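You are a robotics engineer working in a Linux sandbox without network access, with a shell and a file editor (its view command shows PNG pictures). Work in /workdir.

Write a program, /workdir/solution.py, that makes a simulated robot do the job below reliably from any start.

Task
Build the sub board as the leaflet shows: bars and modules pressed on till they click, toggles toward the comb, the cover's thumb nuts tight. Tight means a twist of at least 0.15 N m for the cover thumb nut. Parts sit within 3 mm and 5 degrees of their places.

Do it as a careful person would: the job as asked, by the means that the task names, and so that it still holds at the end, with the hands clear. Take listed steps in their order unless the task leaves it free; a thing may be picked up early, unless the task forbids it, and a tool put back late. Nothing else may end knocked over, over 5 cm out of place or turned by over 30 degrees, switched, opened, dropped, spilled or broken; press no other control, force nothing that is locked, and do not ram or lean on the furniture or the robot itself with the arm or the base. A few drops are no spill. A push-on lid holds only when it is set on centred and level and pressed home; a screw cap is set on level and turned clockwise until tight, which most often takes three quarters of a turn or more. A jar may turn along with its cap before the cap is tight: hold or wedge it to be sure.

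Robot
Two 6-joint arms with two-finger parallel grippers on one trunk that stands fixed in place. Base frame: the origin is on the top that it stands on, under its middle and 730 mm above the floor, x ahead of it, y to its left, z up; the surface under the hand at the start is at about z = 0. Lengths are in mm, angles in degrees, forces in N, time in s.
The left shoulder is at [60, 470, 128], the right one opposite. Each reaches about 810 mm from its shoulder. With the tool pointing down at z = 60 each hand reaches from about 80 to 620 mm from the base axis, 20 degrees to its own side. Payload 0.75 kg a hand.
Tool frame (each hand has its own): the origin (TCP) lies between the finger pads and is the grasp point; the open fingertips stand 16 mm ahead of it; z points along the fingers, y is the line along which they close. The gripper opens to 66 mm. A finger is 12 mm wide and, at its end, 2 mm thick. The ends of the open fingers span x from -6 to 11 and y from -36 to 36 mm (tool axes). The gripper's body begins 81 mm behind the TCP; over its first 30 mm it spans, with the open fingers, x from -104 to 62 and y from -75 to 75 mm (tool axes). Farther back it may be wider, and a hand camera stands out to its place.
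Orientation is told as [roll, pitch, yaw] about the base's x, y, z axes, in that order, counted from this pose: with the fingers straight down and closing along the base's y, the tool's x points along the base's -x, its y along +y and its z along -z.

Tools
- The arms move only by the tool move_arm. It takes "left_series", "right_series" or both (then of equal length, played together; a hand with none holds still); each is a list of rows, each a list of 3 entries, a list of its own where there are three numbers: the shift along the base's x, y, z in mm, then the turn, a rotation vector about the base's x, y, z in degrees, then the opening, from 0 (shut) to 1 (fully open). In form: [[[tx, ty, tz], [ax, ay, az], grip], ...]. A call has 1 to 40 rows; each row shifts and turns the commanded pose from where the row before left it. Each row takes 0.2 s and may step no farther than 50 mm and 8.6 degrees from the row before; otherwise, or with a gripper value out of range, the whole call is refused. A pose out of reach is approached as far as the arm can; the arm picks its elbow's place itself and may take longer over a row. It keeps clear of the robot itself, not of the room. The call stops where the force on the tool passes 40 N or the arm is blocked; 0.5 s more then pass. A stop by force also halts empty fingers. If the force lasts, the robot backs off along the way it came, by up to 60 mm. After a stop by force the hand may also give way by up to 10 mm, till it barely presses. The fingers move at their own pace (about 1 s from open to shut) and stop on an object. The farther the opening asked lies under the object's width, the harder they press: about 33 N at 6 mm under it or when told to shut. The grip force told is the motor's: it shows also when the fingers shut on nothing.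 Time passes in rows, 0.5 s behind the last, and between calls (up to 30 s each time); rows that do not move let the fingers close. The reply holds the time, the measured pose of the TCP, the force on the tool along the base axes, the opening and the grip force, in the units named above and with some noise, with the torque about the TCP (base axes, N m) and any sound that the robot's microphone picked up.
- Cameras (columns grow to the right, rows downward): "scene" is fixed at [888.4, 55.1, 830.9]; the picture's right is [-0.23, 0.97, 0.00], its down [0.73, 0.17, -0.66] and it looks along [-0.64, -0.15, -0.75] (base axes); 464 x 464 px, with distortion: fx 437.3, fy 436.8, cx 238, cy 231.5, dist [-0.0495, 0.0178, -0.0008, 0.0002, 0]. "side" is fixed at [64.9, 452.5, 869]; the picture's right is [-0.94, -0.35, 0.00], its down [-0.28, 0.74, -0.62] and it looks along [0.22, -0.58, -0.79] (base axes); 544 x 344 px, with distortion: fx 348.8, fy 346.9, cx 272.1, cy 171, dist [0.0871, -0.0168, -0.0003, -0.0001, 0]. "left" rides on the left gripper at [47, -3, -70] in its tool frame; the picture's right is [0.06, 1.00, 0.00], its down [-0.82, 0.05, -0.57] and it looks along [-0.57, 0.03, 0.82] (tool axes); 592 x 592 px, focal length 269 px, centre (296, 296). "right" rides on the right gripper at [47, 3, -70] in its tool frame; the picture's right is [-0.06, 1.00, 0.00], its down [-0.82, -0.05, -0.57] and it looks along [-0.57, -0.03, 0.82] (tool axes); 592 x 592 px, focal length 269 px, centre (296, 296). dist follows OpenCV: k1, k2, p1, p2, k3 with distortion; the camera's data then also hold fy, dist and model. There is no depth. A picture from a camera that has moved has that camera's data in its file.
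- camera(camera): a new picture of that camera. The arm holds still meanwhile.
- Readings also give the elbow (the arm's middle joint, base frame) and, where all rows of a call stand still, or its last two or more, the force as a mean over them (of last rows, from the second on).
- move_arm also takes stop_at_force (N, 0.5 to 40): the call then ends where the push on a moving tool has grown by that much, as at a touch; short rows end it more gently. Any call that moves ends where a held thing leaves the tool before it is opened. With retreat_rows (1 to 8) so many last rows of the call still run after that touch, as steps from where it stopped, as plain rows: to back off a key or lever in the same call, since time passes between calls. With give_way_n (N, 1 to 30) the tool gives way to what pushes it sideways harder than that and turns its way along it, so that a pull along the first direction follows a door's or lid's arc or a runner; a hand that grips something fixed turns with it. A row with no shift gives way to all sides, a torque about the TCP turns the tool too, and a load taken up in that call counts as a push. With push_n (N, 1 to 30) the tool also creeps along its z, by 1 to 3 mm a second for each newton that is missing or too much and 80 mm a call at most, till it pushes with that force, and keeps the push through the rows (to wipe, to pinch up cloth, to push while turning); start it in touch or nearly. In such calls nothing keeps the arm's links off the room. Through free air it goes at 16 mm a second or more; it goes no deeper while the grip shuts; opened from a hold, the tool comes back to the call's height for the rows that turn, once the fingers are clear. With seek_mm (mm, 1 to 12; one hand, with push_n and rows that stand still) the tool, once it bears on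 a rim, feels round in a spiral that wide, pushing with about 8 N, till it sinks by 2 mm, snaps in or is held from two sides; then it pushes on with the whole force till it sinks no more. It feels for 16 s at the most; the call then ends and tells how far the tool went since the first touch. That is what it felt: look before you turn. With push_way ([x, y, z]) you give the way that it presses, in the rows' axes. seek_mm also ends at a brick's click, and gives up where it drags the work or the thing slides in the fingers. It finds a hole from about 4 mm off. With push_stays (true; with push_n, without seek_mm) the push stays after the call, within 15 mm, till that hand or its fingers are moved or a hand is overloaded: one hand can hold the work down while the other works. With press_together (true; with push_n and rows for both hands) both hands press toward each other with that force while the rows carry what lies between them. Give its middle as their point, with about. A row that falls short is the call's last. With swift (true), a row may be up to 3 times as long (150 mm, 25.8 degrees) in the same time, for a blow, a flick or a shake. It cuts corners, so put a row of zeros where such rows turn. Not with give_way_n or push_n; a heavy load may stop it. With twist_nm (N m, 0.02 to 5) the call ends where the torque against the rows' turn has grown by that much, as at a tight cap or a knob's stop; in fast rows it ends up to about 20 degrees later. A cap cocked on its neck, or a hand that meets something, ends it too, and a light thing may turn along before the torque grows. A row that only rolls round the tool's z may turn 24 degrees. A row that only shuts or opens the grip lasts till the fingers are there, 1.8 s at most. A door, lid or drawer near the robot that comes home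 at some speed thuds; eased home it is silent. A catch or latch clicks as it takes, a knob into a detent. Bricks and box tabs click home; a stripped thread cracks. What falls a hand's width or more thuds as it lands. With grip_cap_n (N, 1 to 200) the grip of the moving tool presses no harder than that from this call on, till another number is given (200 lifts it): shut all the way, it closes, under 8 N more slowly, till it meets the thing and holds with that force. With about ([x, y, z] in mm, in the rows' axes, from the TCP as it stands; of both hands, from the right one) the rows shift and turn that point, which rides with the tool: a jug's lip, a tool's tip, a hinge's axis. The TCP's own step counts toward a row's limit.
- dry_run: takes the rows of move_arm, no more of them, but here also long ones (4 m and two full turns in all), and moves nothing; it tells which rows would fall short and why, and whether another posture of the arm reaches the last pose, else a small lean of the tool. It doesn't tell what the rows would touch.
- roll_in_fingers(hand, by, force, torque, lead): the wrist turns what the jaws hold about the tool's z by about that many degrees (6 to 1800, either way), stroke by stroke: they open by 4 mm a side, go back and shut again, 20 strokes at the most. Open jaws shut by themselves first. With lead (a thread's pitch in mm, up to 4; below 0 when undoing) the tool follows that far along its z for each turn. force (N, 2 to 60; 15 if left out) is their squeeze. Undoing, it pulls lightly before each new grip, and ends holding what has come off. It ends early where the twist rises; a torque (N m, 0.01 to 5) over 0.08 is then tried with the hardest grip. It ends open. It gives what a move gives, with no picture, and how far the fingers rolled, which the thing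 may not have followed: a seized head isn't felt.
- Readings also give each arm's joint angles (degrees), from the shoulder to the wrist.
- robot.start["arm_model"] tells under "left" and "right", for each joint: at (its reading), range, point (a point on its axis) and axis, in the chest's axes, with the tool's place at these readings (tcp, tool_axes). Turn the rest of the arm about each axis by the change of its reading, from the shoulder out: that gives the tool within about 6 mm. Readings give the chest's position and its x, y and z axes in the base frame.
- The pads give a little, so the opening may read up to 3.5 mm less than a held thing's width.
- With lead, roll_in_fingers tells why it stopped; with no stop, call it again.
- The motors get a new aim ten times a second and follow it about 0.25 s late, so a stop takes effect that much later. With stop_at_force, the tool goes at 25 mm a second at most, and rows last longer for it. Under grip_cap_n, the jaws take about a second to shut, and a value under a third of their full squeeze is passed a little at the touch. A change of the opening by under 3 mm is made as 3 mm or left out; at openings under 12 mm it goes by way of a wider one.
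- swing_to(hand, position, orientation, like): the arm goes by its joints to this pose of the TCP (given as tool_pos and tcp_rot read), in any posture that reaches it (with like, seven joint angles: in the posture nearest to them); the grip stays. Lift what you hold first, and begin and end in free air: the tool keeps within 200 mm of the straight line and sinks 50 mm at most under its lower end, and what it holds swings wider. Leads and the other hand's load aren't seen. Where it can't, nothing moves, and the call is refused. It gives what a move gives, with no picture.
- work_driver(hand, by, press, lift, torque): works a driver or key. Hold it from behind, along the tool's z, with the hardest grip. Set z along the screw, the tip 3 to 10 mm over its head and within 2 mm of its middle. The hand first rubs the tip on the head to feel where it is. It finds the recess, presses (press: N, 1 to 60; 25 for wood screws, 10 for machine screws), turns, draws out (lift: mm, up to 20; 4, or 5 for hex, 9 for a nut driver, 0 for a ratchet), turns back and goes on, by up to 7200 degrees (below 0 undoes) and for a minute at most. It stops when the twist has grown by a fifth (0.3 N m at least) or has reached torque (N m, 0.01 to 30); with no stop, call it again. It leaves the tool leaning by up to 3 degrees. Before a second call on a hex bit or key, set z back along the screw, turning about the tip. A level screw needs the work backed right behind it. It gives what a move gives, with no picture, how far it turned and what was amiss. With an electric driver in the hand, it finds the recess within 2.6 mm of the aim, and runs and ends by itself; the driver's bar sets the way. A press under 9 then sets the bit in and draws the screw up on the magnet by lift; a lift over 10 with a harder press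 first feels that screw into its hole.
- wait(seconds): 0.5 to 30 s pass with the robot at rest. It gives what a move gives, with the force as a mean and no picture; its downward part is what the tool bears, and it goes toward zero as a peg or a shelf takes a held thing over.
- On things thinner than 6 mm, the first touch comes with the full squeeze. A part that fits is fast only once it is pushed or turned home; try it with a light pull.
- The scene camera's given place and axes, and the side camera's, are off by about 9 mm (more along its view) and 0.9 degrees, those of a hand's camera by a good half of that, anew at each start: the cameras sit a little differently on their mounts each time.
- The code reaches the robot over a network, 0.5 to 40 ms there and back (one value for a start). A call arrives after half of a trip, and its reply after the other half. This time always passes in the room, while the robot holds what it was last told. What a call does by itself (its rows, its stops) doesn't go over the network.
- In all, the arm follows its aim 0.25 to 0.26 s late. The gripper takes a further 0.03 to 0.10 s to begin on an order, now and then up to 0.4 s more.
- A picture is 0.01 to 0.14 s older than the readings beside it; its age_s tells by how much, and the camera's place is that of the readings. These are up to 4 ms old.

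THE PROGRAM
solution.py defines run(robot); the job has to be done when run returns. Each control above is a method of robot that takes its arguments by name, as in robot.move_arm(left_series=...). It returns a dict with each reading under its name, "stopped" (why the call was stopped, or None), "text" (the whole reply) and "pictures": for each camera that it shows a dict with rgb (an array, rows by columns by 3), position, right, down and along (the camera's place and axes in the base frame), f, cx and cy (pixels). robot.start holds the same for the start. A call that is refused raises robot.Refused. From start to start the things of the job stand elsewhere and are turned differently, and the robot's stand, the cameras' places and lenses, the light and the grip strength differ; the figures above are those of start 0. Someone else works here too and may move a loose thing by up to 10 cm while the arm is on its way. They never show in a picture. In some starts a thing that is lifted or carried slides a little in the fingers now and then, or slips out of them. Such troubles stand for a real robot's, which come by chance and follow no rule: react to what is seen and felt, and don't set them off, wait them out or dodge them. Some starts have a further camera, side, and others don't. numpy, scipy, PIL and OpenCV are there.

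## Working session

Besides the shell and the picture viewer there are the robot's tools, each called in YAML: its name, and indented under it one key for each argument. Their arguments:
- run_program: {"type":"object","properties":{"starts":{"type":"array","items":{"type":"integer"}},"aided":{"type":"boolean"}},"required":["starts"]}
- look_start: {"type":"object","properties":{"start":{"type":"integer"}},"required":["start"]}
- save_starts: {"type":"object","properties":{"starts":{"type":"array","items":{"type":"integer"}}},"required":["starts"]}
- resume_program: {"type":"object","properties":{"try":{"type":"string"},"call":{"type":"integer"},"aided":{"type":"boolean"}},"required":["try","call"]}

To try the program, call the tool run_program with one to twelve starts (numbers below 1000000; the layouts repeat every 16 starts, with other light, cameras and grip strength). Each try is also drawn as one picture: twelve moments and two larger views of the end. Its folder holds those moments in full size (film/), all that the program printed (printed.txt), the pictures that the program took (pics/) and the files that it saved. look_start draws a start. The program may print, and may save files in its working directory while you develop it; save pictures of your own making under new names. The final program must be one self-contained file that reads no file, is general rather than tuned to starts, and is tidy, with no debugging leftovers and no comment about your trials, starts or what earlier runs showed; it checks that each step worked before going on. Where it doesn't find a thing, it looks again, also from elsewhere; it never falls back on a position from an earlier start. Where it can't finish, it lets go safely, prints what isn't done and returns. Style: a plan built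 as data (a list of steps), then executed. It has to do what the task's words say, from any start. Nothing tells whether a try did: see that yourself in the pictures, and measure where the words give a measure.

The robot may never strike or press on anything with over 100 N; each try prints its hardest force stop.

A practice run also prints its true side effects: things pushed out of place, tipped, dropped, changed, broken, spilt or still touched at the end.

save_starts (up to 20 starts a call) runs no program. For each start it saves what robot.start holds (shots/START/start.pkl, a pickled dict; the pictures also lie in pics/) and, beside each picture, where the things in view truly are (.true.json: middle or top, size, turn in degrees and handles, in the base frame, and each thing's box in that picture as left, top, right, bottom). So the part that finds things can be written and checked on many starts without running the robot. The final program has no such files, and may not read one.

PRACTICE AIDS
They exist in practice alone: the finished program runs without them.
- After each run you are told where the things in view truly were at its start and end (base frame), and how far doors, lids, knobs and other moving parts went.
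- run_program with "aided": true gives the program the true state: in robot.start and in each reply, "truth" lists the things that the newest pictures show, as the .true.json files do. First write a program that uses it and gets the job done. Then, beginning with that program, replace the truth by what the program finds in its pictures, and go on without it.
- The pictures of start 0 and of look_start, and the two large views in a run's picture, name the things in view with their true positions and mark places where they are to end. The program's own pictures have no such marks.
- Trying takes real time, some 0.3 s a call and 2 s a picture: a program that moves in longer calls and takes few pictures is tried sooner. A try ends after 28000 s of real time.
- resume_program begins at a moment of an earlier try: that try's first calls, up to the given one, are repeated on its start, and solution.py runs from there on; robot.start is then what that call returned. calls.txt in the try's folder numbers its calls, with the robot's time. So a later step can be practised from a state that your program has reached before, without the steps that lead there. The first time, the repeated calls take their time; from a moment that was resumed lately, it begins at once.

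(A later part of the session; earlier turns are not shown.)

```bash
cd /workdir/dev; cat src/50_plan.py
```

```text
# ----------------------------------------------------------------------------------------------
# Room to move: a map of heights, ways through the air, and routes of grasps
# ----------------------------------------------------------------------------------------------
@functools.lru_cache(maxsize=96)
def outline_heights(shape, frame_bytes):
    """The corner and the heights, mm by mm, of a shape seen from above."""
    body = Body('', shape, np.frombuffer(frame_bytes).reshape(4, 4))
    corners = body.corners()
    low, high = np.floor(corners.min(0)[:2]).astype(int), np.ceil(corners.max(0)[:2]).astype(int)
    xs, ys = np.arange(low[0], high[0] + 1.0), np.arange(low[1], high[1] + 1.0)
    eye = np.r_[(low + high) / 2 + 0.01, 1e5]
    heights = np.empty((len(xs), len(ys)), np.float32)
    for first in range(0, len(xs), 50):
        x, y = np.meshgrid(xs[first:first + 50], ys, indexing='ij')
        rays = (np.c_[x.ravel(), y.ravel(), np.zeros(x.size)] - eye) / eye[2]
        heights[first:first + 50] = np.maximum(eye[2] - cast([body], eye, rays).depth, -500).reshape(x.shape)
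    return low, heights


class Relief:
    """The heights of the table and of the bodies on it."""

    def __init__(self, bodies, low=(-120, -800), high=(840, 720)):
        self.low = np.array(low, int)
        self.heights = np.zeros(np.array(high, int) - self.low, np.float32)
        for body in bodies:
            corner, patch = outline_heights(body.shape, body.frame.tobytes())
            first = np.maximum(corner - self.low, 0)
            last = np.minimum(corner - self.low + patch.shape, self.heights.shape)
            if np.all(last > first):
                here = self.heights[first[0]:last[0], first[1]:last[1]]
                skip = first - (corner - self.low)
                np.maximum(here, patch[skip[0]:skip[0] + len(here), skip[1]:skip[1] + here.shape[1]], out=here)
        self.maps = {}

    def grown(self, radius):
        """The cell size and the map in which each height spreads by radius, or shrinks."""
        if radius not in self.maps:
            cell = 1 if radius < 8 else 4
            heights = cv2.dilate(self.heights, np.ones((cell, cell), np.uint8), anchor=(0, 0))[::cell, ::cell]
            span = np.arange(-(abs(radius) // cell), abs(radius) // cell + 1)
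            disc = (np.hypot(*np.meshgrid(span, span)) <= abs(radius) / cell + 0.3).astype(np.uint8)
            self.maps[radius] = cell, (cv2.dilate if radius > 0 else cv2.erode)(np.ascontiguousarray(heights), disc)
        return self.maps[radius]

    def under(self, points, radius=0):
        cell, heights = self.grown(radius)
        x, y = (np.clip((points[..., k] - float(self.low[k] - 0.5)) / cell, 0, size - 1).astype(np.int32)
                for k, size in enumerate(heights.shape))
        return heights.take(x * heights.shape[1] + y)

    def gap(self, points, radius):
        """For each set of points, its least height over whatever stands within radius."""
        return (points[..., 2] - self.under(points, radius)).min(-1)

    def hand_gap(self, tools, openings, radii=(2, 5, 12)):
        """The height that the gripper has to spare at each of these tool frames."""
        gap = self.gap(carry_all(tools, HAND_SKIN), radii[2]) - 6
        for points, radius, margin in ((FINGER_END, radii[0], 0.3), (FINGER_SHANK, radii[1], 2)):
            for side in (1, -1):
                fingers = shifted(tools, tools[:, :3, 1] * (side * np.reshape(openings, (-1, 1)) / 2))
                gap = np.minimum(gap, self.gap(carry_all(fingers, points * (1, side, 1)), radius) - margin)
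        return gap

    def arm_gap(self, elbows, wrists):
        share = np.linspace(0, 0.8, 7)[:, None]
        return self.gap(wrists[:, None] + share * (elbows - wrists)[:, None], 44) - 40


def foot_room(arm, tools, openings):
    """How far the hand keeps outside the zone that the robot guards about the arm's own foot."""
    tools = inverse(arm.calibration.base_frame()) @ tools
    balls = carry_all(tools, HAND_BALLS[:, [0, 1, 3]]) - arm.shoulder * (1, 1, 0)
    balls += tools[:, None, :3, 1] * (np.reshape(openings, (-1, 1)) * HAND_BALLS[:, 2])[..., None]
    return (np.linalg.norm(balls - np.clip(balls, ARM_FOOT.low, ARM_FOOT.high), axis=2) - HAND_BALLS[:, 4]).min(1)


def trunk_room(arm, tools, points=HAND_SKIN):
    """How far these points of the tool keep from the robot's trunk."""
    points = carry_all(inverse(arm.calibration.base_frame()) @ tools, np.vstack([points, FINGER_HULL[:1]]))
    return (np.sqrt(points[..., 0] ** 2 + points[..., 1] ** 2) - 35 - np.float32(25) * (points[..., 2] < 130)).min(1)


def raised(arm, joints, height):
    """The joint angles of a way up till the tool is at height: straight, but drawn in where the reach ends."""
    read = linkage(arm.shoulder, joints)[0]
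    frames = line(read, shifted(read, max(height - arm.calibration.rough_linkage(joints)[0][2, 3], 0) * Z), 16)
    wrists = frames[:, :3, 3] - WRIST_TO_TOOL * frames[:, :3, 2] - arm.shoulder
    reach = max(LONGEST_REACH, np.linalg.norm(wrists[0]))
    out = np.hypot(wrists[:, 0], wrists[:, 1])
    excess = np.maximum(out - np.sqrt(reach ** 2 - wrists[:, 2] ** 2), 0)
    path = solve_joints(arm.shoulder, shifted(frames, -excess[:, None] * unit(wrists * (1, 1, 0))))
    path = np.unwrap(np.vstack([joints, path[1:]]), period=360, axis=0)
    return np.clip(path, np.minimum(JOINT_LOW, joints), np.maximum(JOINT_HIGH, joints))


def air_way(arm, end, relief, load):
    """Legs from where the arm is to the joint angles end: up, across and down. load rides with the tool."""
    best, bulk = None, HAND_SKIN if load is None else np.vstack([HAND_SKIN, load])
    for height in range(40, 341, 20):
        up, down = raised(arm, arm.joints, height), raised(arm, end, height)[::-1]
        share = np.linspace(0, 1, 12 + int(np.abs(down[0] - up[-1]).max() / 2))[:, None]
        for bow in (0, 6, 12, 20):
            across = up[-1] + share * (down[0] - up[-1])
            across[:, 0] += np.sign(arm.shoulder[1]) * bow * np.sin(np.pi * share[:, 0])
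            tools, elbows, wrists = arm.calibration.rough_linkage(across)
            room = trunk_room(arm, tools, bulk)
            if room.min() >= min(25, room[0] - 3, room[-1] - 3):
                break
        gap = min(relief.hand_gap(tools, arm.opening, (12, 12, 24)).min(), relief.arm_gap(elbows, wrists).min(),
                  foot_room(arm, tools, arm.opening).min() + 20, np.inf if load is None else relief.gap(carry_all(tools, load), 12).min())
        if best is None or gap > best[0] + 1:
            best = gap, [leg for leg in (up, across, down) if np.abs(leg[-1] - leg[0]).max() > 0.02]
        if gap > 26:
            break
    return best


Grasps = namedtuple('Grasps', 'frames widths costs groups seats')
Leg = namedtuple('Leg', 'part arm row grasp square width origin target final')
APPROACH_GAP = 5.0
LEG_COST = 10.0
SKEWS = (0, 8, -8, 15, -15)


def list_grasps(kind):
    """Every tool frame, in the part's frame, that takes one of its pinches. Twins share a group."""
    rows = []
    for number, pinch in enumerate(kind.pinches):
        first = -Z if abs(pinch.axis[2]) < 0.5 else X
        for group, (degrees, side) in enumerate(itertools.product(range(0, 360, 15), (1, -1))):
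            along, across = turn(degrees * pinch.axis) @ first, side * pinch.axis
            pad = (0 if kind.twins is ANY_WAY and degrees == 0 else PAD_X, 0, TIP - PAD_DEPTH)
            frame = pose(pinch.point, np.c_[np.cross(across, along), across, along]) @ inverse(pose(pad))
            rows += [(twin @ frame, pinch.width, pinch.cost, 48 * number + group, pinch.seats) for twin in kind.twins]
    return Grasps(*[np.array(column) for column in zip(*rows)])


def resting(kind, down, place=(0, 0, 0), yaw=0.0):
    """The frame of a part that rests with this direction down, its middle over place."""
    axes = turn(yaw * Z) @ swing(down, -Z)
    middle = axes @ kind.shape.middle
    return pose(np.array(place, float) - (middle[0], middle[1], (kind.shape.points @ axes[2]).min()), axes)


def open_grasps(kind, grasps, frame):
    """The grasps whose fingers can come straight down beside the part as it lies."""
    tools = frame @ grasps.frames
    rows = np.flatnonzero((angle(tools[:, :3, 2], -Z) < 66) & (np.abs(tools[:, 2, 1]) < 0.36))
    if len(rows):
        lifted = shifted(frame, 300 * Z - frame[:3, 3])
        own = Relief([Body('', kind.shape, lifted)], (-200, -200), (200, 200))
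        wide = grasps.widths[rows] + 2 * APPROACH_GAP
        rows = rows[own.hand_gap(lifted @ grasps.frames[rows], wide, (1, 3, 12)) > 0]
    return rows


def grasp_costs(arm, relief, tools, widths, seating=None):
    """How awkward each tool frame is for the arm: infinite where it cannot be."""
    joints, final = arm.calibration.rough_joints(tools), seating is not None
    above = shifted(tools, max(35, seating.clear + 20 if final else 0) * Z)
    room = np.minimum(joint_room(joints), joint_room(arm.calibration.rough_joints(above)))
    cost = np.full(len(tools), np.inf)
    rows = np.flatnonzero(room > 2)
    if len(rows):
        tools, widths = tools[rows], widths[rows]
        wide = widths + 2 * APPROACH_GAP
        free = np.minimum(relief.hand_gap(tools, widths + 6, (0, 2, 12)),
                          relief.arm_gap(*arm.calibration.rough_linkage(joints[rows])[1:])) > 0
        own = np.minimum(foot_room(arm, tools, wide), trunk_room(arm, tools))
        free &= own > -6
        rows, tools, wide, own = rows[free], tools[free], wide[free], own[free]
    if len(rows):
        tilt = angle(tools[:, :3, 2], -Z)
        cramped = 3 * (relief.hand_gap(tools, wide, (4, 12, 24)) < 0) + 14 * (relief.hand_gap(tools, wide) < 0)
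        cost[rows] = ((tilt / (4 if final else 25)) ** 2 + 3 * (tools[:, 2, 1] / 0.2) ** 2 + (0 if final else cramped)
                      + 4 * np.exp(-room[rows] / 8) + np.abs(joints[rows, 5]) / 150 + np.abs(joints[rows, 3]) / 90
                      + 5 * np.exp(-own / 6) + np.maximum(-np.sign(arm.shoulder[1]) * tools[:, 1, 3] - 100, 0) / 40)
    return cost


def free_spots(relief, radius, count=16):
    """Level, open places on the table or the board, well apart, the roomiest first."""
    x, y = np.meshgrid(np.arange(120, 500, 10.0), np.arange(-490, 320, 10.0))
    spots = np.c_[x.ravel(), y.ravel(), np.zeros(x.size)]
    spots[:, 2] = relief.under(spots)
    reach = int(radius) + 6
    inside = np.minimum(spots[:, :2] - (BOARD_X[0], BOARD_Y[0]), (BOARD_X[1], BOARD_Y[1]) - spots[:, :2]).min(1)
    level = np.where(inside > 0, (inside > reach) & (np.abs(spots[:, 2] - BOARD_TOP) < 0.5),
                     (spots[:, 2] < 0.5) & (np.abs(spots[:, 1]) < 250))
    spots = spots[level & (relief.under(spots, reach) < spots[:, 2] + 0.5)]
    crowding = sum(np.minimum(relief.under(spots, reach + more) - spots[:, 2], 60) for more in (12, 32, 60, 92))
    chosen = []
    for spot in spots[np.argsort(crowding, kind='stable')]:
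        if len(chosen) < count and all(np.linalg.norm(spot - other) > 75 for other in chosen):
            chosen.append(spot)
    return chosen


def cost_table(grasps, rows, frames, arms, relief, seating=None):
    """For each frame of a part, and each arm and group of grasps: the least cost, and the grasp that has it."""
    shape = len(frames), len(arms), grasps.groups.max() + 1
    table, choice = np.full(shape, np.inf), np.zeros(shape, int)
    tools, widths = (frames[:, None] @ grasps.frames[rows]).reshape(-1, 4, 4), np.tile(grasps.widths[rows], len(frames))
    for a, arm in enumerate(arms):
        cost = np.concatenate([grasp_costs(arm, relief, tools[first:first + 500], widths[first:first + 500], seating)
                               for first in range(0, len(tools) + 1, 500)])
        cost = cost.reshape(len(frames), -1) + grasps.costs[rows] / 2
        for column, row in enumerate(rows):
            better = cost[:, column] < table[:, a, grasps.groups[row]]
            table[better, a, grasps.groups[row]] = cost[better, column]
            choice[better, a, grasps.groups[row]] = row
    return table.reshape(len(frames), -1), choice.reshape(len(frames), -1)


def first_grasps(part, grasps, arms, relief, barred):
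    """For each arm and group of grasps: the cost of taking the part as it lies, the grasp, and its frame.

    The fingers may come askew, since they square the part up. Barred grasps have failed before."""
    options, pad = [], pose((PAD_X, 0, TIP - PAD_DEPTH))
    for skew in SKEWS:
        askew = grasps._replace(frames=grasps.frames @ pad @ pose(axes=turn(skew * X)) @ inverse(pad))
        (cost,), (choice,) = cost_table(askew, open_grasps(part.kind, askew, part.frame), part.frame[None], arms, relief)
        for side, tool in barred:
            alike = np.abs(part.frame @ askew.frames[choice] - tool)[:, :3, :3].max((1, 2)) < 0.3
            cost[alike & np.repeat([arm.side == side for arm in arms], len(cost) // len(arms))] += 8
        options.append((cost + 8 * bool(skew) + abs(skew) / 2, choice, askew.frames[choice]))
    costs, choices, frames = (np.array(column) for column in zip(*options))
    best = costs.argmin(0), np.arange(costs.shape[1])
    return costs[best], choices[best], frames[best]


def plan_route(part, step, arms, relief, barred=(), held=None):
    """The first leg, and the cost, of the cheapest chain of grasps and set-downs that brings the part to its seat.

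    With no step, the part is only to go to some free place. held is a leg that has to end at another place."""
    kind, grasps, goal = part.kind, list_grasps(part.kind), step and step.goal
    groups = grasps.groups.max() + 1
    if held is None:
        start, start_rows, start_frames = first_grasps(part, grasps, arms, relief, barred)
    else:
        start = np.where(np.arange(len(arms) * groups) == arms.index(held.arm) * groups + grasps.groups[held.row], 0, np.inf)
        start_rows, start_frames = [held.row] * len(start), [held.grasp] * len(start)
    if not np.isfinite(start.min()):
        return None, np.inf
    frames, extra = [part.frame if goal is None else goal], [0.0]
    rows = open_grasps(kind, grasps, frames[0])
    rows = rows[grasps.seats[rows] & (goal is not None)]
    table, choice = cost_table(grasps, rows, frames[0][None], arms, relief, step and step.seating)
    if held is not None or (start + table).min() > LEG_COST:
        spots = free_spots(relief, np.hypot(*(kind.shape.bounds[1] - kind.shape.middle)[:2]))
        shunned = part.middle() if goal is None else None if held is None else held.target[:3, 3]
        spots = [spot for spot in spots if shunned is None or np.linalg.norm(spot - shunned) > 120]
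        for down, cost in kind.rests:
            if cost is not None and spots:
                yaws = (0,) if kind.twins is ANY_WAY and down[2] else range(0, 360, 30)
                places = np.array([resting(kind, down, spot, yaw) for spot in spots for yaw in yaws])
                more = cost_table(grasps, open_grasps(kind, grasps, places[0]), places, arms, relief)
                kept = 0 if goal is not None else 10 * (angle(part.frame[:3, :3] @ down, -Z) > 30)
                frames, extra = frames + list(places), extra + [cost + kept] * len(places)
                table, choice = np.vstack([table, more[0]]), np.vstack([choice, more[1]])
    to_go = np.r_[0, np.full(len(frames) - 1, np.inf)] if goal is not None else np.array(extra)
    for _ in range(4):
        holding = (table + to_go[:, None]).min(0) + LEG_COST
        to_go[1:] = np.minimum(to_go, (table + holding).min(1) + extra)[1:]
    totals = start + table + to_go[:, None] + LEG_COST
    if held is not None:
        totals[0] = np.inf
    place, column = np.unravel_index(totals.argmin(), totals.shape)
    if not np.isfinite(totals[place, column]):
        return None, np.inf
    taken, left = start_rows[column], choice[place, column]
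    target = frames[place] @ grasps.frames[left] @ inverse(grasps.frames[taken])
    leg = Leg(part, arms[column // groups], taken, start_frames[column], grasps.frames[taken], grasps.widths[taken],
              part.frame if held is None else held.origin, target, place == 0)
    return leg, totals[place, column]
```

```bash
cd /workdir/dev; cat src/60_bench.py src/65_hands.py
```

```text
# ----------------------------------------------------------------------------------------------
# The bench: both arms, and what is known of the things between them
# ----------------------------------------------------------------------------------------------
class Trouble(Exception):
    """The job cannot go on."""


class Mishap(Exception):
    """Something went amiss that another try may put right."""


def upright(x, y, z, yaw=0.0, pitch=0.0):
    return pose((x, y, z), turn(yaw * Z) @ turn(pitch * Y) @ FINGERS_DOWN)


PARKING = {'left': upright(260, 400, 260), 'right': upright(300, -480, 260)}
SURVEY = {'left': [(250, 70, -30), (300, 210, 0), (470, 170, 0)],
          'right': [(260, -120, 0), (440, -80, 0), (400, -360, 0), (200, -480, 0), (160, -260, 0)]}
SWEEP = [(240, -290), (220, -490), (150, -330), (150, -130), (440, -200), (440, -20), (400, -440), (450, 180),
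         (300, 200), (140, 120), (290, -90), (320, 370)]
SIGHT = unit((-0.2, 0, 1))
TALLEST = 95
FIRM_GRIP = ((0.5, 0.3, 0.5), (0.3, 0.3, 0.3), 0)
LOOSE_GRIPS = [((4, 0.5, 4), (1, 7, 1), 1500), ((7, 0.5, 7), (2, 22, 2), 8000)]


class Bench:
    def __init__(self, robot, parts):
        self.robot, self.parts = robot, parts
        self.leaflet = LEAFLET.moved(LEAFLET.frame)
        base = self.place_overview(robot.start['pictures']['scene'])
        self.arms = {side: Arm(robot, side, base) for side in ('left', 'right')}
        self.table, self.stand = Body('table', TABLE, base), Body('stand', STAND, base)

    def nested(self):
        return [part.moved(part.nest) for part in self.parts if part.nest is not None]

    def place_overview(self, picture):
        """Finds the kit in the fixed camera's picture. Gives the robot's base in the kit's frame."""
        given = pose(picture['position'], np.c_[picture['right'], picture['down'], picture['along']])
        view, marks = View(picture, given), [CASE, BOARD] + self.nested()
        spread, fits = doubt((9, 9, 16), 0.9, given[:3, :3]), []
        for shift in (0, -45, 45, -90, 90):
            view.frame = shifted(given, shift * Y)
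            fits.append((fit_camera(view, marks, marks, spread + doubt((8, 16, 0), 0), 3000, 4).score, view.frame))
        self.overview = max(fits, key=lambda fit: fit[0])[1]
        centre = pose((CASE_X, CASE_Y, BOARD_TOP))
        lever = np.eye(6)
        lever[:3, 3:] = RAD * np.cross(np.eye(3), centre[:3, 3] - given[:3, 3]).T
        slide = doubt((10, 60, 0), (0, 0, 0.5))
        step = slide @ np.linalg.solve(slide + lever @ spread @ lever.T,
                                       offset(self.overview @ inverse(given) @ centre, centre))
        return nudged(centre, step) @ inverse(centre)

    def bodies(self, *without):
        parts = [part for part in self.parts if part.frame is not None and part not in without]
        return [CASE, BOARD, self.leaflet, self.stand] + parts

    def relief(self, *without):
        bodies = self.bodies(*without, *(arm.held for arm in self.arms.values()))
        return Relief([body for body in bodies if body is not self.stand])

    def use(self, arm):
        """Clears the other arm out of the way."""
        for other in self.arms.values():
            if other is not arm:
                self.park(other)

    def travel(self, arm, goal):
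        """Takes the arm through the air to the tool frame goal, and higher where it has met something."""
        if not arm.reaches(goal):
            raise Mishap('it is out of reach')
        load = None if arm.held is None else carry(arm.in_hand, arm.held.shape.points[::3])
        for more in (0, 30, 60):
            relief = self.relief()
            if more or np.linalg.norm((goal - arm.tool())[:2, 3]) > 90:
                np.maximum(relief.heights, TALLEST + more, out=relief.heights)
            gap, legs = air_way(arm, arm.calibration.joints(goal), relief, load)
            dbg('travel', arm.side, gap, goal[:3, 3]) if gap < 22 else None
            if not legs or arm.follow(legs):
                tool = arm.tool()[None]
                room = min(2 * joint_room(arm.joints), foot_room(arm, tool, arm.opening), trunk_room(arm, tool))
                if arm.guessing and room > 25:
                    arm.restate_command()
                return
            self.feel_load(arm)
        raise Mishap('the way is blocked')

    def park(self, arm):
        if not arm.parked:
            self.travel(arm, PARKING[arm.side])
            arm.parked = True

    def viewpoint(self, arm, point, distance, yaw=None, earlier=()):
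        """A tool frame from which the camera looks down on the point, unlike the earlier views."""
        outward = unit((point - carry(arm.calibration.base_frame(), arm.shoulder)) * (1, 1, 0))
        axes = np.array([turn(lean * np.cross(outward, Z)) @ turn(degrees * Z) @ FINGERS_DOWN
                         for lean in range(-10, 41, 5) for degrees in (range(0, 360, 30) if yaw is None else [yaw])])
        sights = axes @ SIGHT
        tools = pose(point - distance * sights - axes @ arm.mount[:3, 3], axes)
        joints = arm.calibration.rough_joints(tools)
        room = joint_room(joints)
        cost = (angle(sights, -Z) / 20) ** 2 + 6 * np.exp(-room / 8) + np.abs(joints - arm.joints).max(1) / 100
        for camera in earlier:
            cost += 4 * np.exp(-angle(sights, point - camera[:3, 3]) / 18) + np.exp(-angle(axes[..., 1], camera[:3, 0]) / 40)
        cost[(room < 4) | (self.relief().hand_gap(tools, FULL_OPENING, (12, 12, 24)) < 12)] = np.inf
        return tools[cost.argmin()] if np.isfinite(cost.min()) else None

    def look(self, arm):
        """A view from where the arm is, placed by the kit and by what is seated in it."""
        view = arm.picture()
        if arm.held is not None:
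            arm.held.frame = arm.tool() @ arm.in_hand
        marks, scene = [CASE, BOARD] + [part for part in self.parts if part.seat], self.bodies() + [self.table]
        fit = arm.locate(view, marks, scene)
        if not view.located and fit.support > 150:
            spread = arm.calibration.spread.copy()
            arm.calibration.loosen(8)
            fit = arm.locate(view, marks, scene)
            dbg('relocate', fit.score, fit.support, view.located)
            if not view.located:
                arm.calibration.spread = spread
        return view

    def look_at(self, arm, point, distance, yaw=None, earlier=()):
        """A list that holds a view of the point, or none where the arm cannot get one."""
        tool = self.viewpoint(arm, np.array(point, float), distance, yaw, earlier)
        if tool is None:
            return []
        self.use(arm)
        try:
            self.travel(arm, tool)
        except Mishap:
            return []
        return [self.look(arm)]

    def survey(self):
        """Calibrates both arms and finds the parts."""
        views, nested = [], self.nested()
        for side, arm in self.arms.items():
            other = self.arms['left' if side == 'right' else 'right']
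            if abs(other.tool()[1, 3]) < 300:
                self.park(other)
            for number, (x, y, yaw) in enumerate(SURVEY[side]):
                tool = self.viewpoint(arm, np.array([x, y, BOARD_TOP], float), 270, yaw)
                if tool is None:
                    continue
                self.travel(arm, tool)
                if number == 0:
                    arm.find_mount([(View(self.robot.start['pictures'][side], None), FULL_OPENING),
                                    (arm.picture(), arm.opening)])
                views.append(arm.picture())
                arm.locate(views[-1], [CASE, BOARD] + nested, [CASE, BOARD] + nested)
        base = self.arms['right'].calibration.base_frame()
        self.table, self.stand = self.table.moved(base), self.stand.moved(base)
        search_all(self.parts, [view for view in views if view.located], self.bodies() + [self.table])

    def examine(self, part, views):
        """Fits the part anew to the views, or looks about in the last one. Tells whether it is there."""
        scene, relief = self.bodies(part) + [self.table], self.relief(part)
        evidence = [Evidence(view, scene) for view in views]
        finds = [confirm(part, frame, evidence, scene, relief, doubt(2.5, 5))
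                 for frame in look_alikes(part, relief)]
        find = tell_apart(part, max(finds, key=lambda find: find.worth), evidence, scene, relief)
        latest = fit_body(views[-1:], part.moved(find.frame), scene, doubt(0.3, 0.3), 0, 1)[1]
        dbg('examine', part.name, [(round(f.fill, 2), round(f.fit.score, 2)) for f in finds], latest.score, latest.support, offset(find.frame, part.frame))
        if find.worth < BELIEVED - 0.2 or (latest.score < 0.36 and latest.support > 10):
            find = search(part, evidence[-1:], scene, relief, part.middle(), 130)
            dbg('local search', find and (find.fill, find.fit.score, carry(find.frame, part.shape.middle)))
        part.lose(part.middle())
        part.frame = find and find.frame
        return find is not None

    def seek(self, part):
        """Looks for a part whose place is unknown: where it was last, then all over. Tells whether it is found."""
        places = [] if part.last_seen is None else [(*part.last_seen[:2], distance) for distance in (190, 280)]
        sweep = SWEEP if part.last_seen is None else sorted(SWEEP, key=lambda at: np.linalg.norm(at - part.last_seen[:2]))
        for x, y, distance in places + [(x, y, distance) for distance in (200, 290) for x, y in sweep]:
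            arm = self.arms['left' if y > 20 else 'right']
            if arm.grip < 1:
                arm.set_opening(FULL_OPENING)
            views = self.look_at(arm, (x, y, BOARD_TOP), distance)
            views += self.look_at(arm, (x, y, BOARD_TOP), distance, earlier=[view.frame for view in views])
            lost = [other for other in self.parts if other.frame is None]
            search_all(lost, views, self.bodies() + [self.table])
            dbg('seek', part.name, x, y, [(p.name, p.middle()) for p in lost if p.frame is not None])
            if any(other.frame is not None and other.kind is part.kind for other in lost):
                return True
        return False

    def feel_load(self, arm):
        """Raises a mishap where the held part has left the fingers. Its place then becomes unknown."""
        if arm.held is not None:
            if arm.reply['stopped']:
                arm.set_opening(0)
            if arm.opening < 2:
                arm.held.lose(arm.tool()[:3, 3])
                arm.held = None
                raise Mishap('it slipped from the fingers')

    def check_load(self, arm):
        """Looks at the held part anew, and so learns whether it has slid in the fingers."""
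        self.feel_load(arm)
        view, part = self.look(arm), arm.held
        tool, scene, anchor = view.frame @ inverse(arm.mount), self.bodies(part) + [self.table], arm.anchor

        def fitted(shift, rotation, search):
            spread = doubt(shift, 0.3 if part.kind.twins is ANY_WAY and search < 2000 else rotation, tool[:3, :3])
            frame, fit = fit_body([view], part.moved(tool @ anchor), scene, spread, search, 3 + search // 4000, True)
            return inverse(tool) @ frame, fit.score

        arm.in_hand, best = fitted(*FIRM_GRIP)
        for grip in LOOSE_GRIPS:
            slid, score = fitted(*grip)
            slide = np.linalg.norm(offset(slid, arm.in_hand).reshape(2, 3), axis=1).sum()
            taken = score > max(best + min(0.04 + slide / 40, 0.22), 0.4)
            dbg('in hand', part.name, best, score, offset(arm.in_hand, anchor), offset(slid, anchor), 'TAKEN' * int(taken))
            if taken:
                arm.in_hand, arm.anchor, best = slid, slid, score
            if best > 0.5:
                break
        part.frame = arm.tool() @ arm.in_hand
# ----------------------------------------------------------------------------------------------
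# Taking a part up and setting it down
# ----------------------------------------------------------------------------------------------
def hover_over(arm, relief, tool):
    """The lowest frame above tool at which the open hand is well clear, as far as the arm reaches."""
    frames = shifted(tool, np.arange(30, 150, 5.0)[:, None] * Z)
    frames = frames[:max(arm.reaches(frames).sum() - 1, 1)]
    clear = relief.hand_gap(frames, FULL_OPENING, (12, 12, 24)) > 8
    return frames[np.argmax(clear) if clear.any() else -1]


def widest_opening(arm, relief, tool, width):
    """How far the fingers may be open about a part of this width at the tool frame."""
    openings = np.minimum(width + 2 * np.array([11, 8, 6, APPROACH_GAP - 1, 3]), FULL_OPENING)
    tools = np.array([tool] * len(openings))
    free = (relief.hand_gap(tools, openings) > 0) & ((foot_room(arm, tools, openings) > 3) | (openings < width + 13))
    return openings[np.argmax(free) if free.any() else -1]


def centred(in_hand, square):
    """How a part sits once the fingers have squared it up between them. square is the grasp as it should be."""
    pinched = carry(square, (PAD_X, 0, TIP - PAD_DEPTH))
    axes = swing(in_hand[:3, :3] @ square[:3, 1], Y) @ in_hand[:3, :3]
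    return pose(carry(in_hand, pinched) * (1, 0, 1) - axes @ pinched, axes)


def approach(bench, leg):
    """Looks closely at the part and brings the open hand over it."""
    arm, part = leg.arm, leg.part
    bench.use(arm)
    if arm.grip < 1:
        arm.set_opening(FULL_OPENING)
    hover = hover_over(arm, bench.relief(), part.frame @ leg.grasp)
    views = bench.look_at(arm, part.middle(), 130 + part.shape.radius, earlier=[hover @ arm.mount])
    if foot_room(arm, hover[None], FULL_OPENING) < 5:
        arm.set_opening(leg.width + 2 * APPROACH_GAP)
    bench.travel(arm, hover)
    views.append(bench.look(arm))
    return bench.examine(part, views) and difference(part.kind, part.frame[None], leg.origin)[0] < 8


def pick(bench, leg):
    """Grips the part and lifts it."""
    arm, part = leg.arm, leg.part
    grasp = part.frame @ leg.grasp
    hover = hover_over(arm, bench.relief(), grasp)
    opening = widest_opening(arm, bench.relief(part), grasp, leg.width)
    arm.set_opening(opening)
    arrived = arm.move(shifted(grasp, 18 * Z), 15) and arm.move(grasp, 8, touch=True)
    dbg('descent', arm.miss(grasp), arm.force)
    if arrived and (arm.miss(grasp)[2] > -4 or arm.force[2] < 9):
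        arm.learn(np.ones(6, bool), 0.15)
        arm.settle(grasp, 1.3, 3)
    if arrived and arm.miss(grasp)[2] > -4:
        before = arm.tool()
        arm.set_opening(0)
        dbg('grip', arm.opening, leg.width, arm.miss(grasp), offset(arm.tool(), before))
        if abs(arm.opening + 1 - leg.width) < 4:
            arm.held = part
            arm.in_hand = arm.anchor = centred(inverse(arm.tool()) @ part.frame, leg.square)
        else:
            arm.set_opening(max(opening, arm.opening + 6))
    arm.move(hover, 12)
    if arm.held is None:
        raise Mishap('the fingers did not get hold of it')
    bench.check_load(arm)


def let_go(bench, arm):
    """Opens the fingers about the held part and rises."""
    part, tool = arm.held, arm.tool()
    arm.move(tool, 6, touch=True)
    arm.set_opening(widest_opening(arm, bench.relief(part), tool, arm.opening + 1))
    arm.held, part.frame = None, tool @ arm.in_hand
    arm.move(hover_over(arm, bench.relief(), tool), 12)


def set_down(bench, arm, target):
    """Stands the held part at target."""
    bench.travel(arm, shifted(target @ inverse(arm.in_hand), 30 * Z))
    bench.check_load(arm)
    part, tool = arm.held, target @ inverse(arm.in_hand)
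    if not arm.move(shifted(tool, 12 * Z), 10):
        raise Mishap('the hand cannot get down there')
    for depth in (2.5, 5, 8):
        through = arm.move(shifted(tool, -depth * Z), 4, touch=True)
        dbg('set down', arm.miss(tool), arm.force)
        if arm.miss(tool)[2] > -1.2 or arm.force[2] > 9 or not through:
            break
    bench.feel_load(arm)
    if arm.miss(tool)[2] < -6:
        raise Mishap('the hand cannot get down there')
    let_go(bench, arm)
    part.frame = shifted(target, (part.frame - target)[:3, 3] * (1, 1, 0))


# ----------------------------------------------------------------------------------------------
# Seating a part. Heights are in mm over its seat.
# clear: it may travel at this height. rim: it may first meet something. inside: it is past every rim.
# aside: it comes down this far from its neighbour. twist: the degrees of a wiggle.
# force: the most to press with. clicks: whether it clicks home. snug: it is pressed this far along x.
# ----------------------------------------------------------------------------------------------
Seating = namedtuple('Seating', 'clear rim inside aside twist force clicks snug')
SHIFTS = [(0, 0, 0), (0, 0, 0), (0.7, -0.4, 0), (-0.7, -0.4, 0)]


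def line_up(arm, tool, point, height):
    """Brings the point of the tool about this high over where it lies at the frame tool. Tells whether it could."""
    goal = shifted(tool, height * Z)
    for attempt in range(7):
        miss = arm.miss(goal, point)
        if np.abs(miss[:2]).max() < 0.35 + 0.07 * attempt and np.abs(miss[3:]).max() < 0.7 and -4 < miss[2] < 2:
            break
        if not arm.move(shifted(goal, np.clip(-miss[2] - 1, -1, 2.5) * Z), 4):
            return False
    dbg('lined up', attempt, arm.miss(goal, point))
    return np.abs(arm.miss(goal, point)[:2]).max() < 4


def sink(arm, tool, point, seating):
    """Lowers the part past the rims, wiggling where it catches. Gives the tool frame of its seat, or None."""
    height, reaches, stride = seating.rim - 1, [3, 4.5, 4.5], min(seating.force, 5)
    for _ in range(10):
        if not arm.move(shifted(tool, (height - stride) * Z), 3, touch=True):
            return None
        before, height = height, -arm.miss(tool, point)[2]
        dbg('sunk', arm.miss(tool, point), arm.force, arm.clicked)
        if height > max(before - 1.5, seating.inside) and not arm.clicked:
            if reaches and np.abs(arm.miss(tool, point)[:2]).max() > 1.2:
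                arm.bear(tool, point, -2)
                dbg('steered', arm.miss(tool, point), arm.force)
            if not reaches or not arm.wiggle(reaches.pop(0), seating.twist):
                return None
            miss = arm.miss(tool, point)
            dbg('wiggled', miss, arm.force)
            if -miss[2] < height - 1:
                tool, height = shifted(tool, -miss[:3] * (1, 1, 0)), -miss[2]
        if height < seating.inside or arm.clicked:
            if height > 4:
                arm.move(shifted(tool, -Z), 6, touch=True)
                dbg('lowered', arm.miss(tool, point), arm.force)
            return tool
    return None


def press(arm, tool, newtons):
    """Bears down in small steps, straight over the frame tool, till a click or this force."""
    for _ in range(14):
        if arm.clicked or arm.force[2] > newtons or arm.miss(tool)[2] > 5:
            break
        through = arm.bear(tool, (0, 0, TIP), 3.5)
        dbg('  bear', arm.miss(tool), arm.force, arm.clicked)
        if not through:
            break


def seat(bench, arm, goal, seating):
    """Lowers the held part into its seat, and presses it home."""
    def tool(height=0.0, shift=(0, 0, 0)):
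        return shifted(goal, height * Z + shift) @ inverse(arm.in_hand)

    part, aside = arm.held, seating.aside * Y
    bench.travel(arm, tool(seating.clear + 12, aside))
    bench.check_load(arm)
    if angle(tool()[:3, 2], -Z) > 18:
        raise Mishap('it has turned in the fingers')
    if seating.aside:
        arm.settle(tool(seating.clear + 6, aside), 1.5, 2)
    for shift in SHIFTS:
        if not arm.move(tool(seating.rim + 11, aside), 10):
            break
        bench.check_load(arm)
        point, arm.clicked, aside = arm.in_hand[:3, 3], False, 0 * Y
        if angle(tool()[:3, 2], -Z) > 18 or not line_up(arm, tool(0, shift), point, seating.rim + 3.5):
            break
        home = sink(arm, tool(0, shift), point, seating)
        if home is not None:
            press(arm, shifted(home, seating.snug * X), seating.force)
            bench.check_load(arm)
            dbg('by vision', offset(part.frame, goal), truth_of(part.name))
            if arm.clicked if seating.clicks else part.frame[2, 3] - goal[2, 3] < min(seating.inside, 4.8):
                return
        bench.feel_load(arm)
    bench.feel_load(arm)
    arm.move(shifted(arm.tool(), (tool(seating.clear + 12) - arm.tool())[2, 3] * Z), 10)
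    raise Mishap('it does not go in')


# ----------------------------------------------------------------------------------------------
# Running a thumb nut down its stud
# ----------------------------------------------------------------------------------------------
STROKE = 145
TIGHT = 0.28


def regrip(arm, axis):
    """Lets the nut go, turns the wrist back, and grips it anew about the tool frame axis. Tells whether it is there."""
    arm.move(arm.tool(), 6, touch=True)
    arm.set_opening(40)
    arm.roll(-STROKE - arm.joints[5])
    goal = axis @ pose(axes=turn((arm.joints[5] - arm.calibration.joints(axis)[5]) * Z))
    arm.move(goal, 6)
    arm.settle(goal, 0.8, 4)
    miss = arm.miss(goal)
    arm.set_opening(0)
    dbg('regrip', arm.opening, miss, arm.miss(goal))
    return abs(arm.opening - 24) < 4


def stroke(arm, twists):
    """Turns the nut clockwise till the wrist's end. Gives the degrees after which it resisted, if it did."""
    start, step = arm.joints[5], 6
    while arm.joints[5] < STROKE and arm.roll(step):
        twists.append(arm.twist)
        excess = arm.twist - min(np.median(twists), 0.15)
        dbg('  roll', arm.joints[5], arm.twist, excess, arm.force) if excess > 0.04 else None
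        if excess > TIGHT:
            return arm.joints[5] - start
        step = 6 if excess > 0.06 or arm.joints[5] - start < 8 else 24
    return np.inf


def about_nut(goal):
    return pose(goal[:3, 3] + (TIP + 5) * Z, FINGERS_DOWN)


def tighten(arm, goal):
    """Runs the nut down till it resists at once in a fresh grip, and rises. Tells whether it is tight."""
    twists, axis, tight = [0.06] * 3, about_nut(goal), False
    if arm.held is not None:
        axis = shifted(axis, (arm.held.frame - goal)[:3, 3] * (1, 1, 0))
        arm.held.frame, arm.held = goal, None
        stroke(arm, twists)
    for _ in range(15):
        if tight or not regrip(arm, axis):
            break
        arm.bear(arm.tool(), (0, 0, TIP), 2)
        tight = stroke(arm, twists) < 30
        dbg('stroke', tight, np.median(twists), twists[-1], arm.miss(axis)[:3], truth_of('cover thumb nut'))
    arm.move(arm.tool(), 6, touch=True)
    arm.set_opening(40)
    arm.move(shifted(arm.tool(), 40 * Z))
    return tight
```

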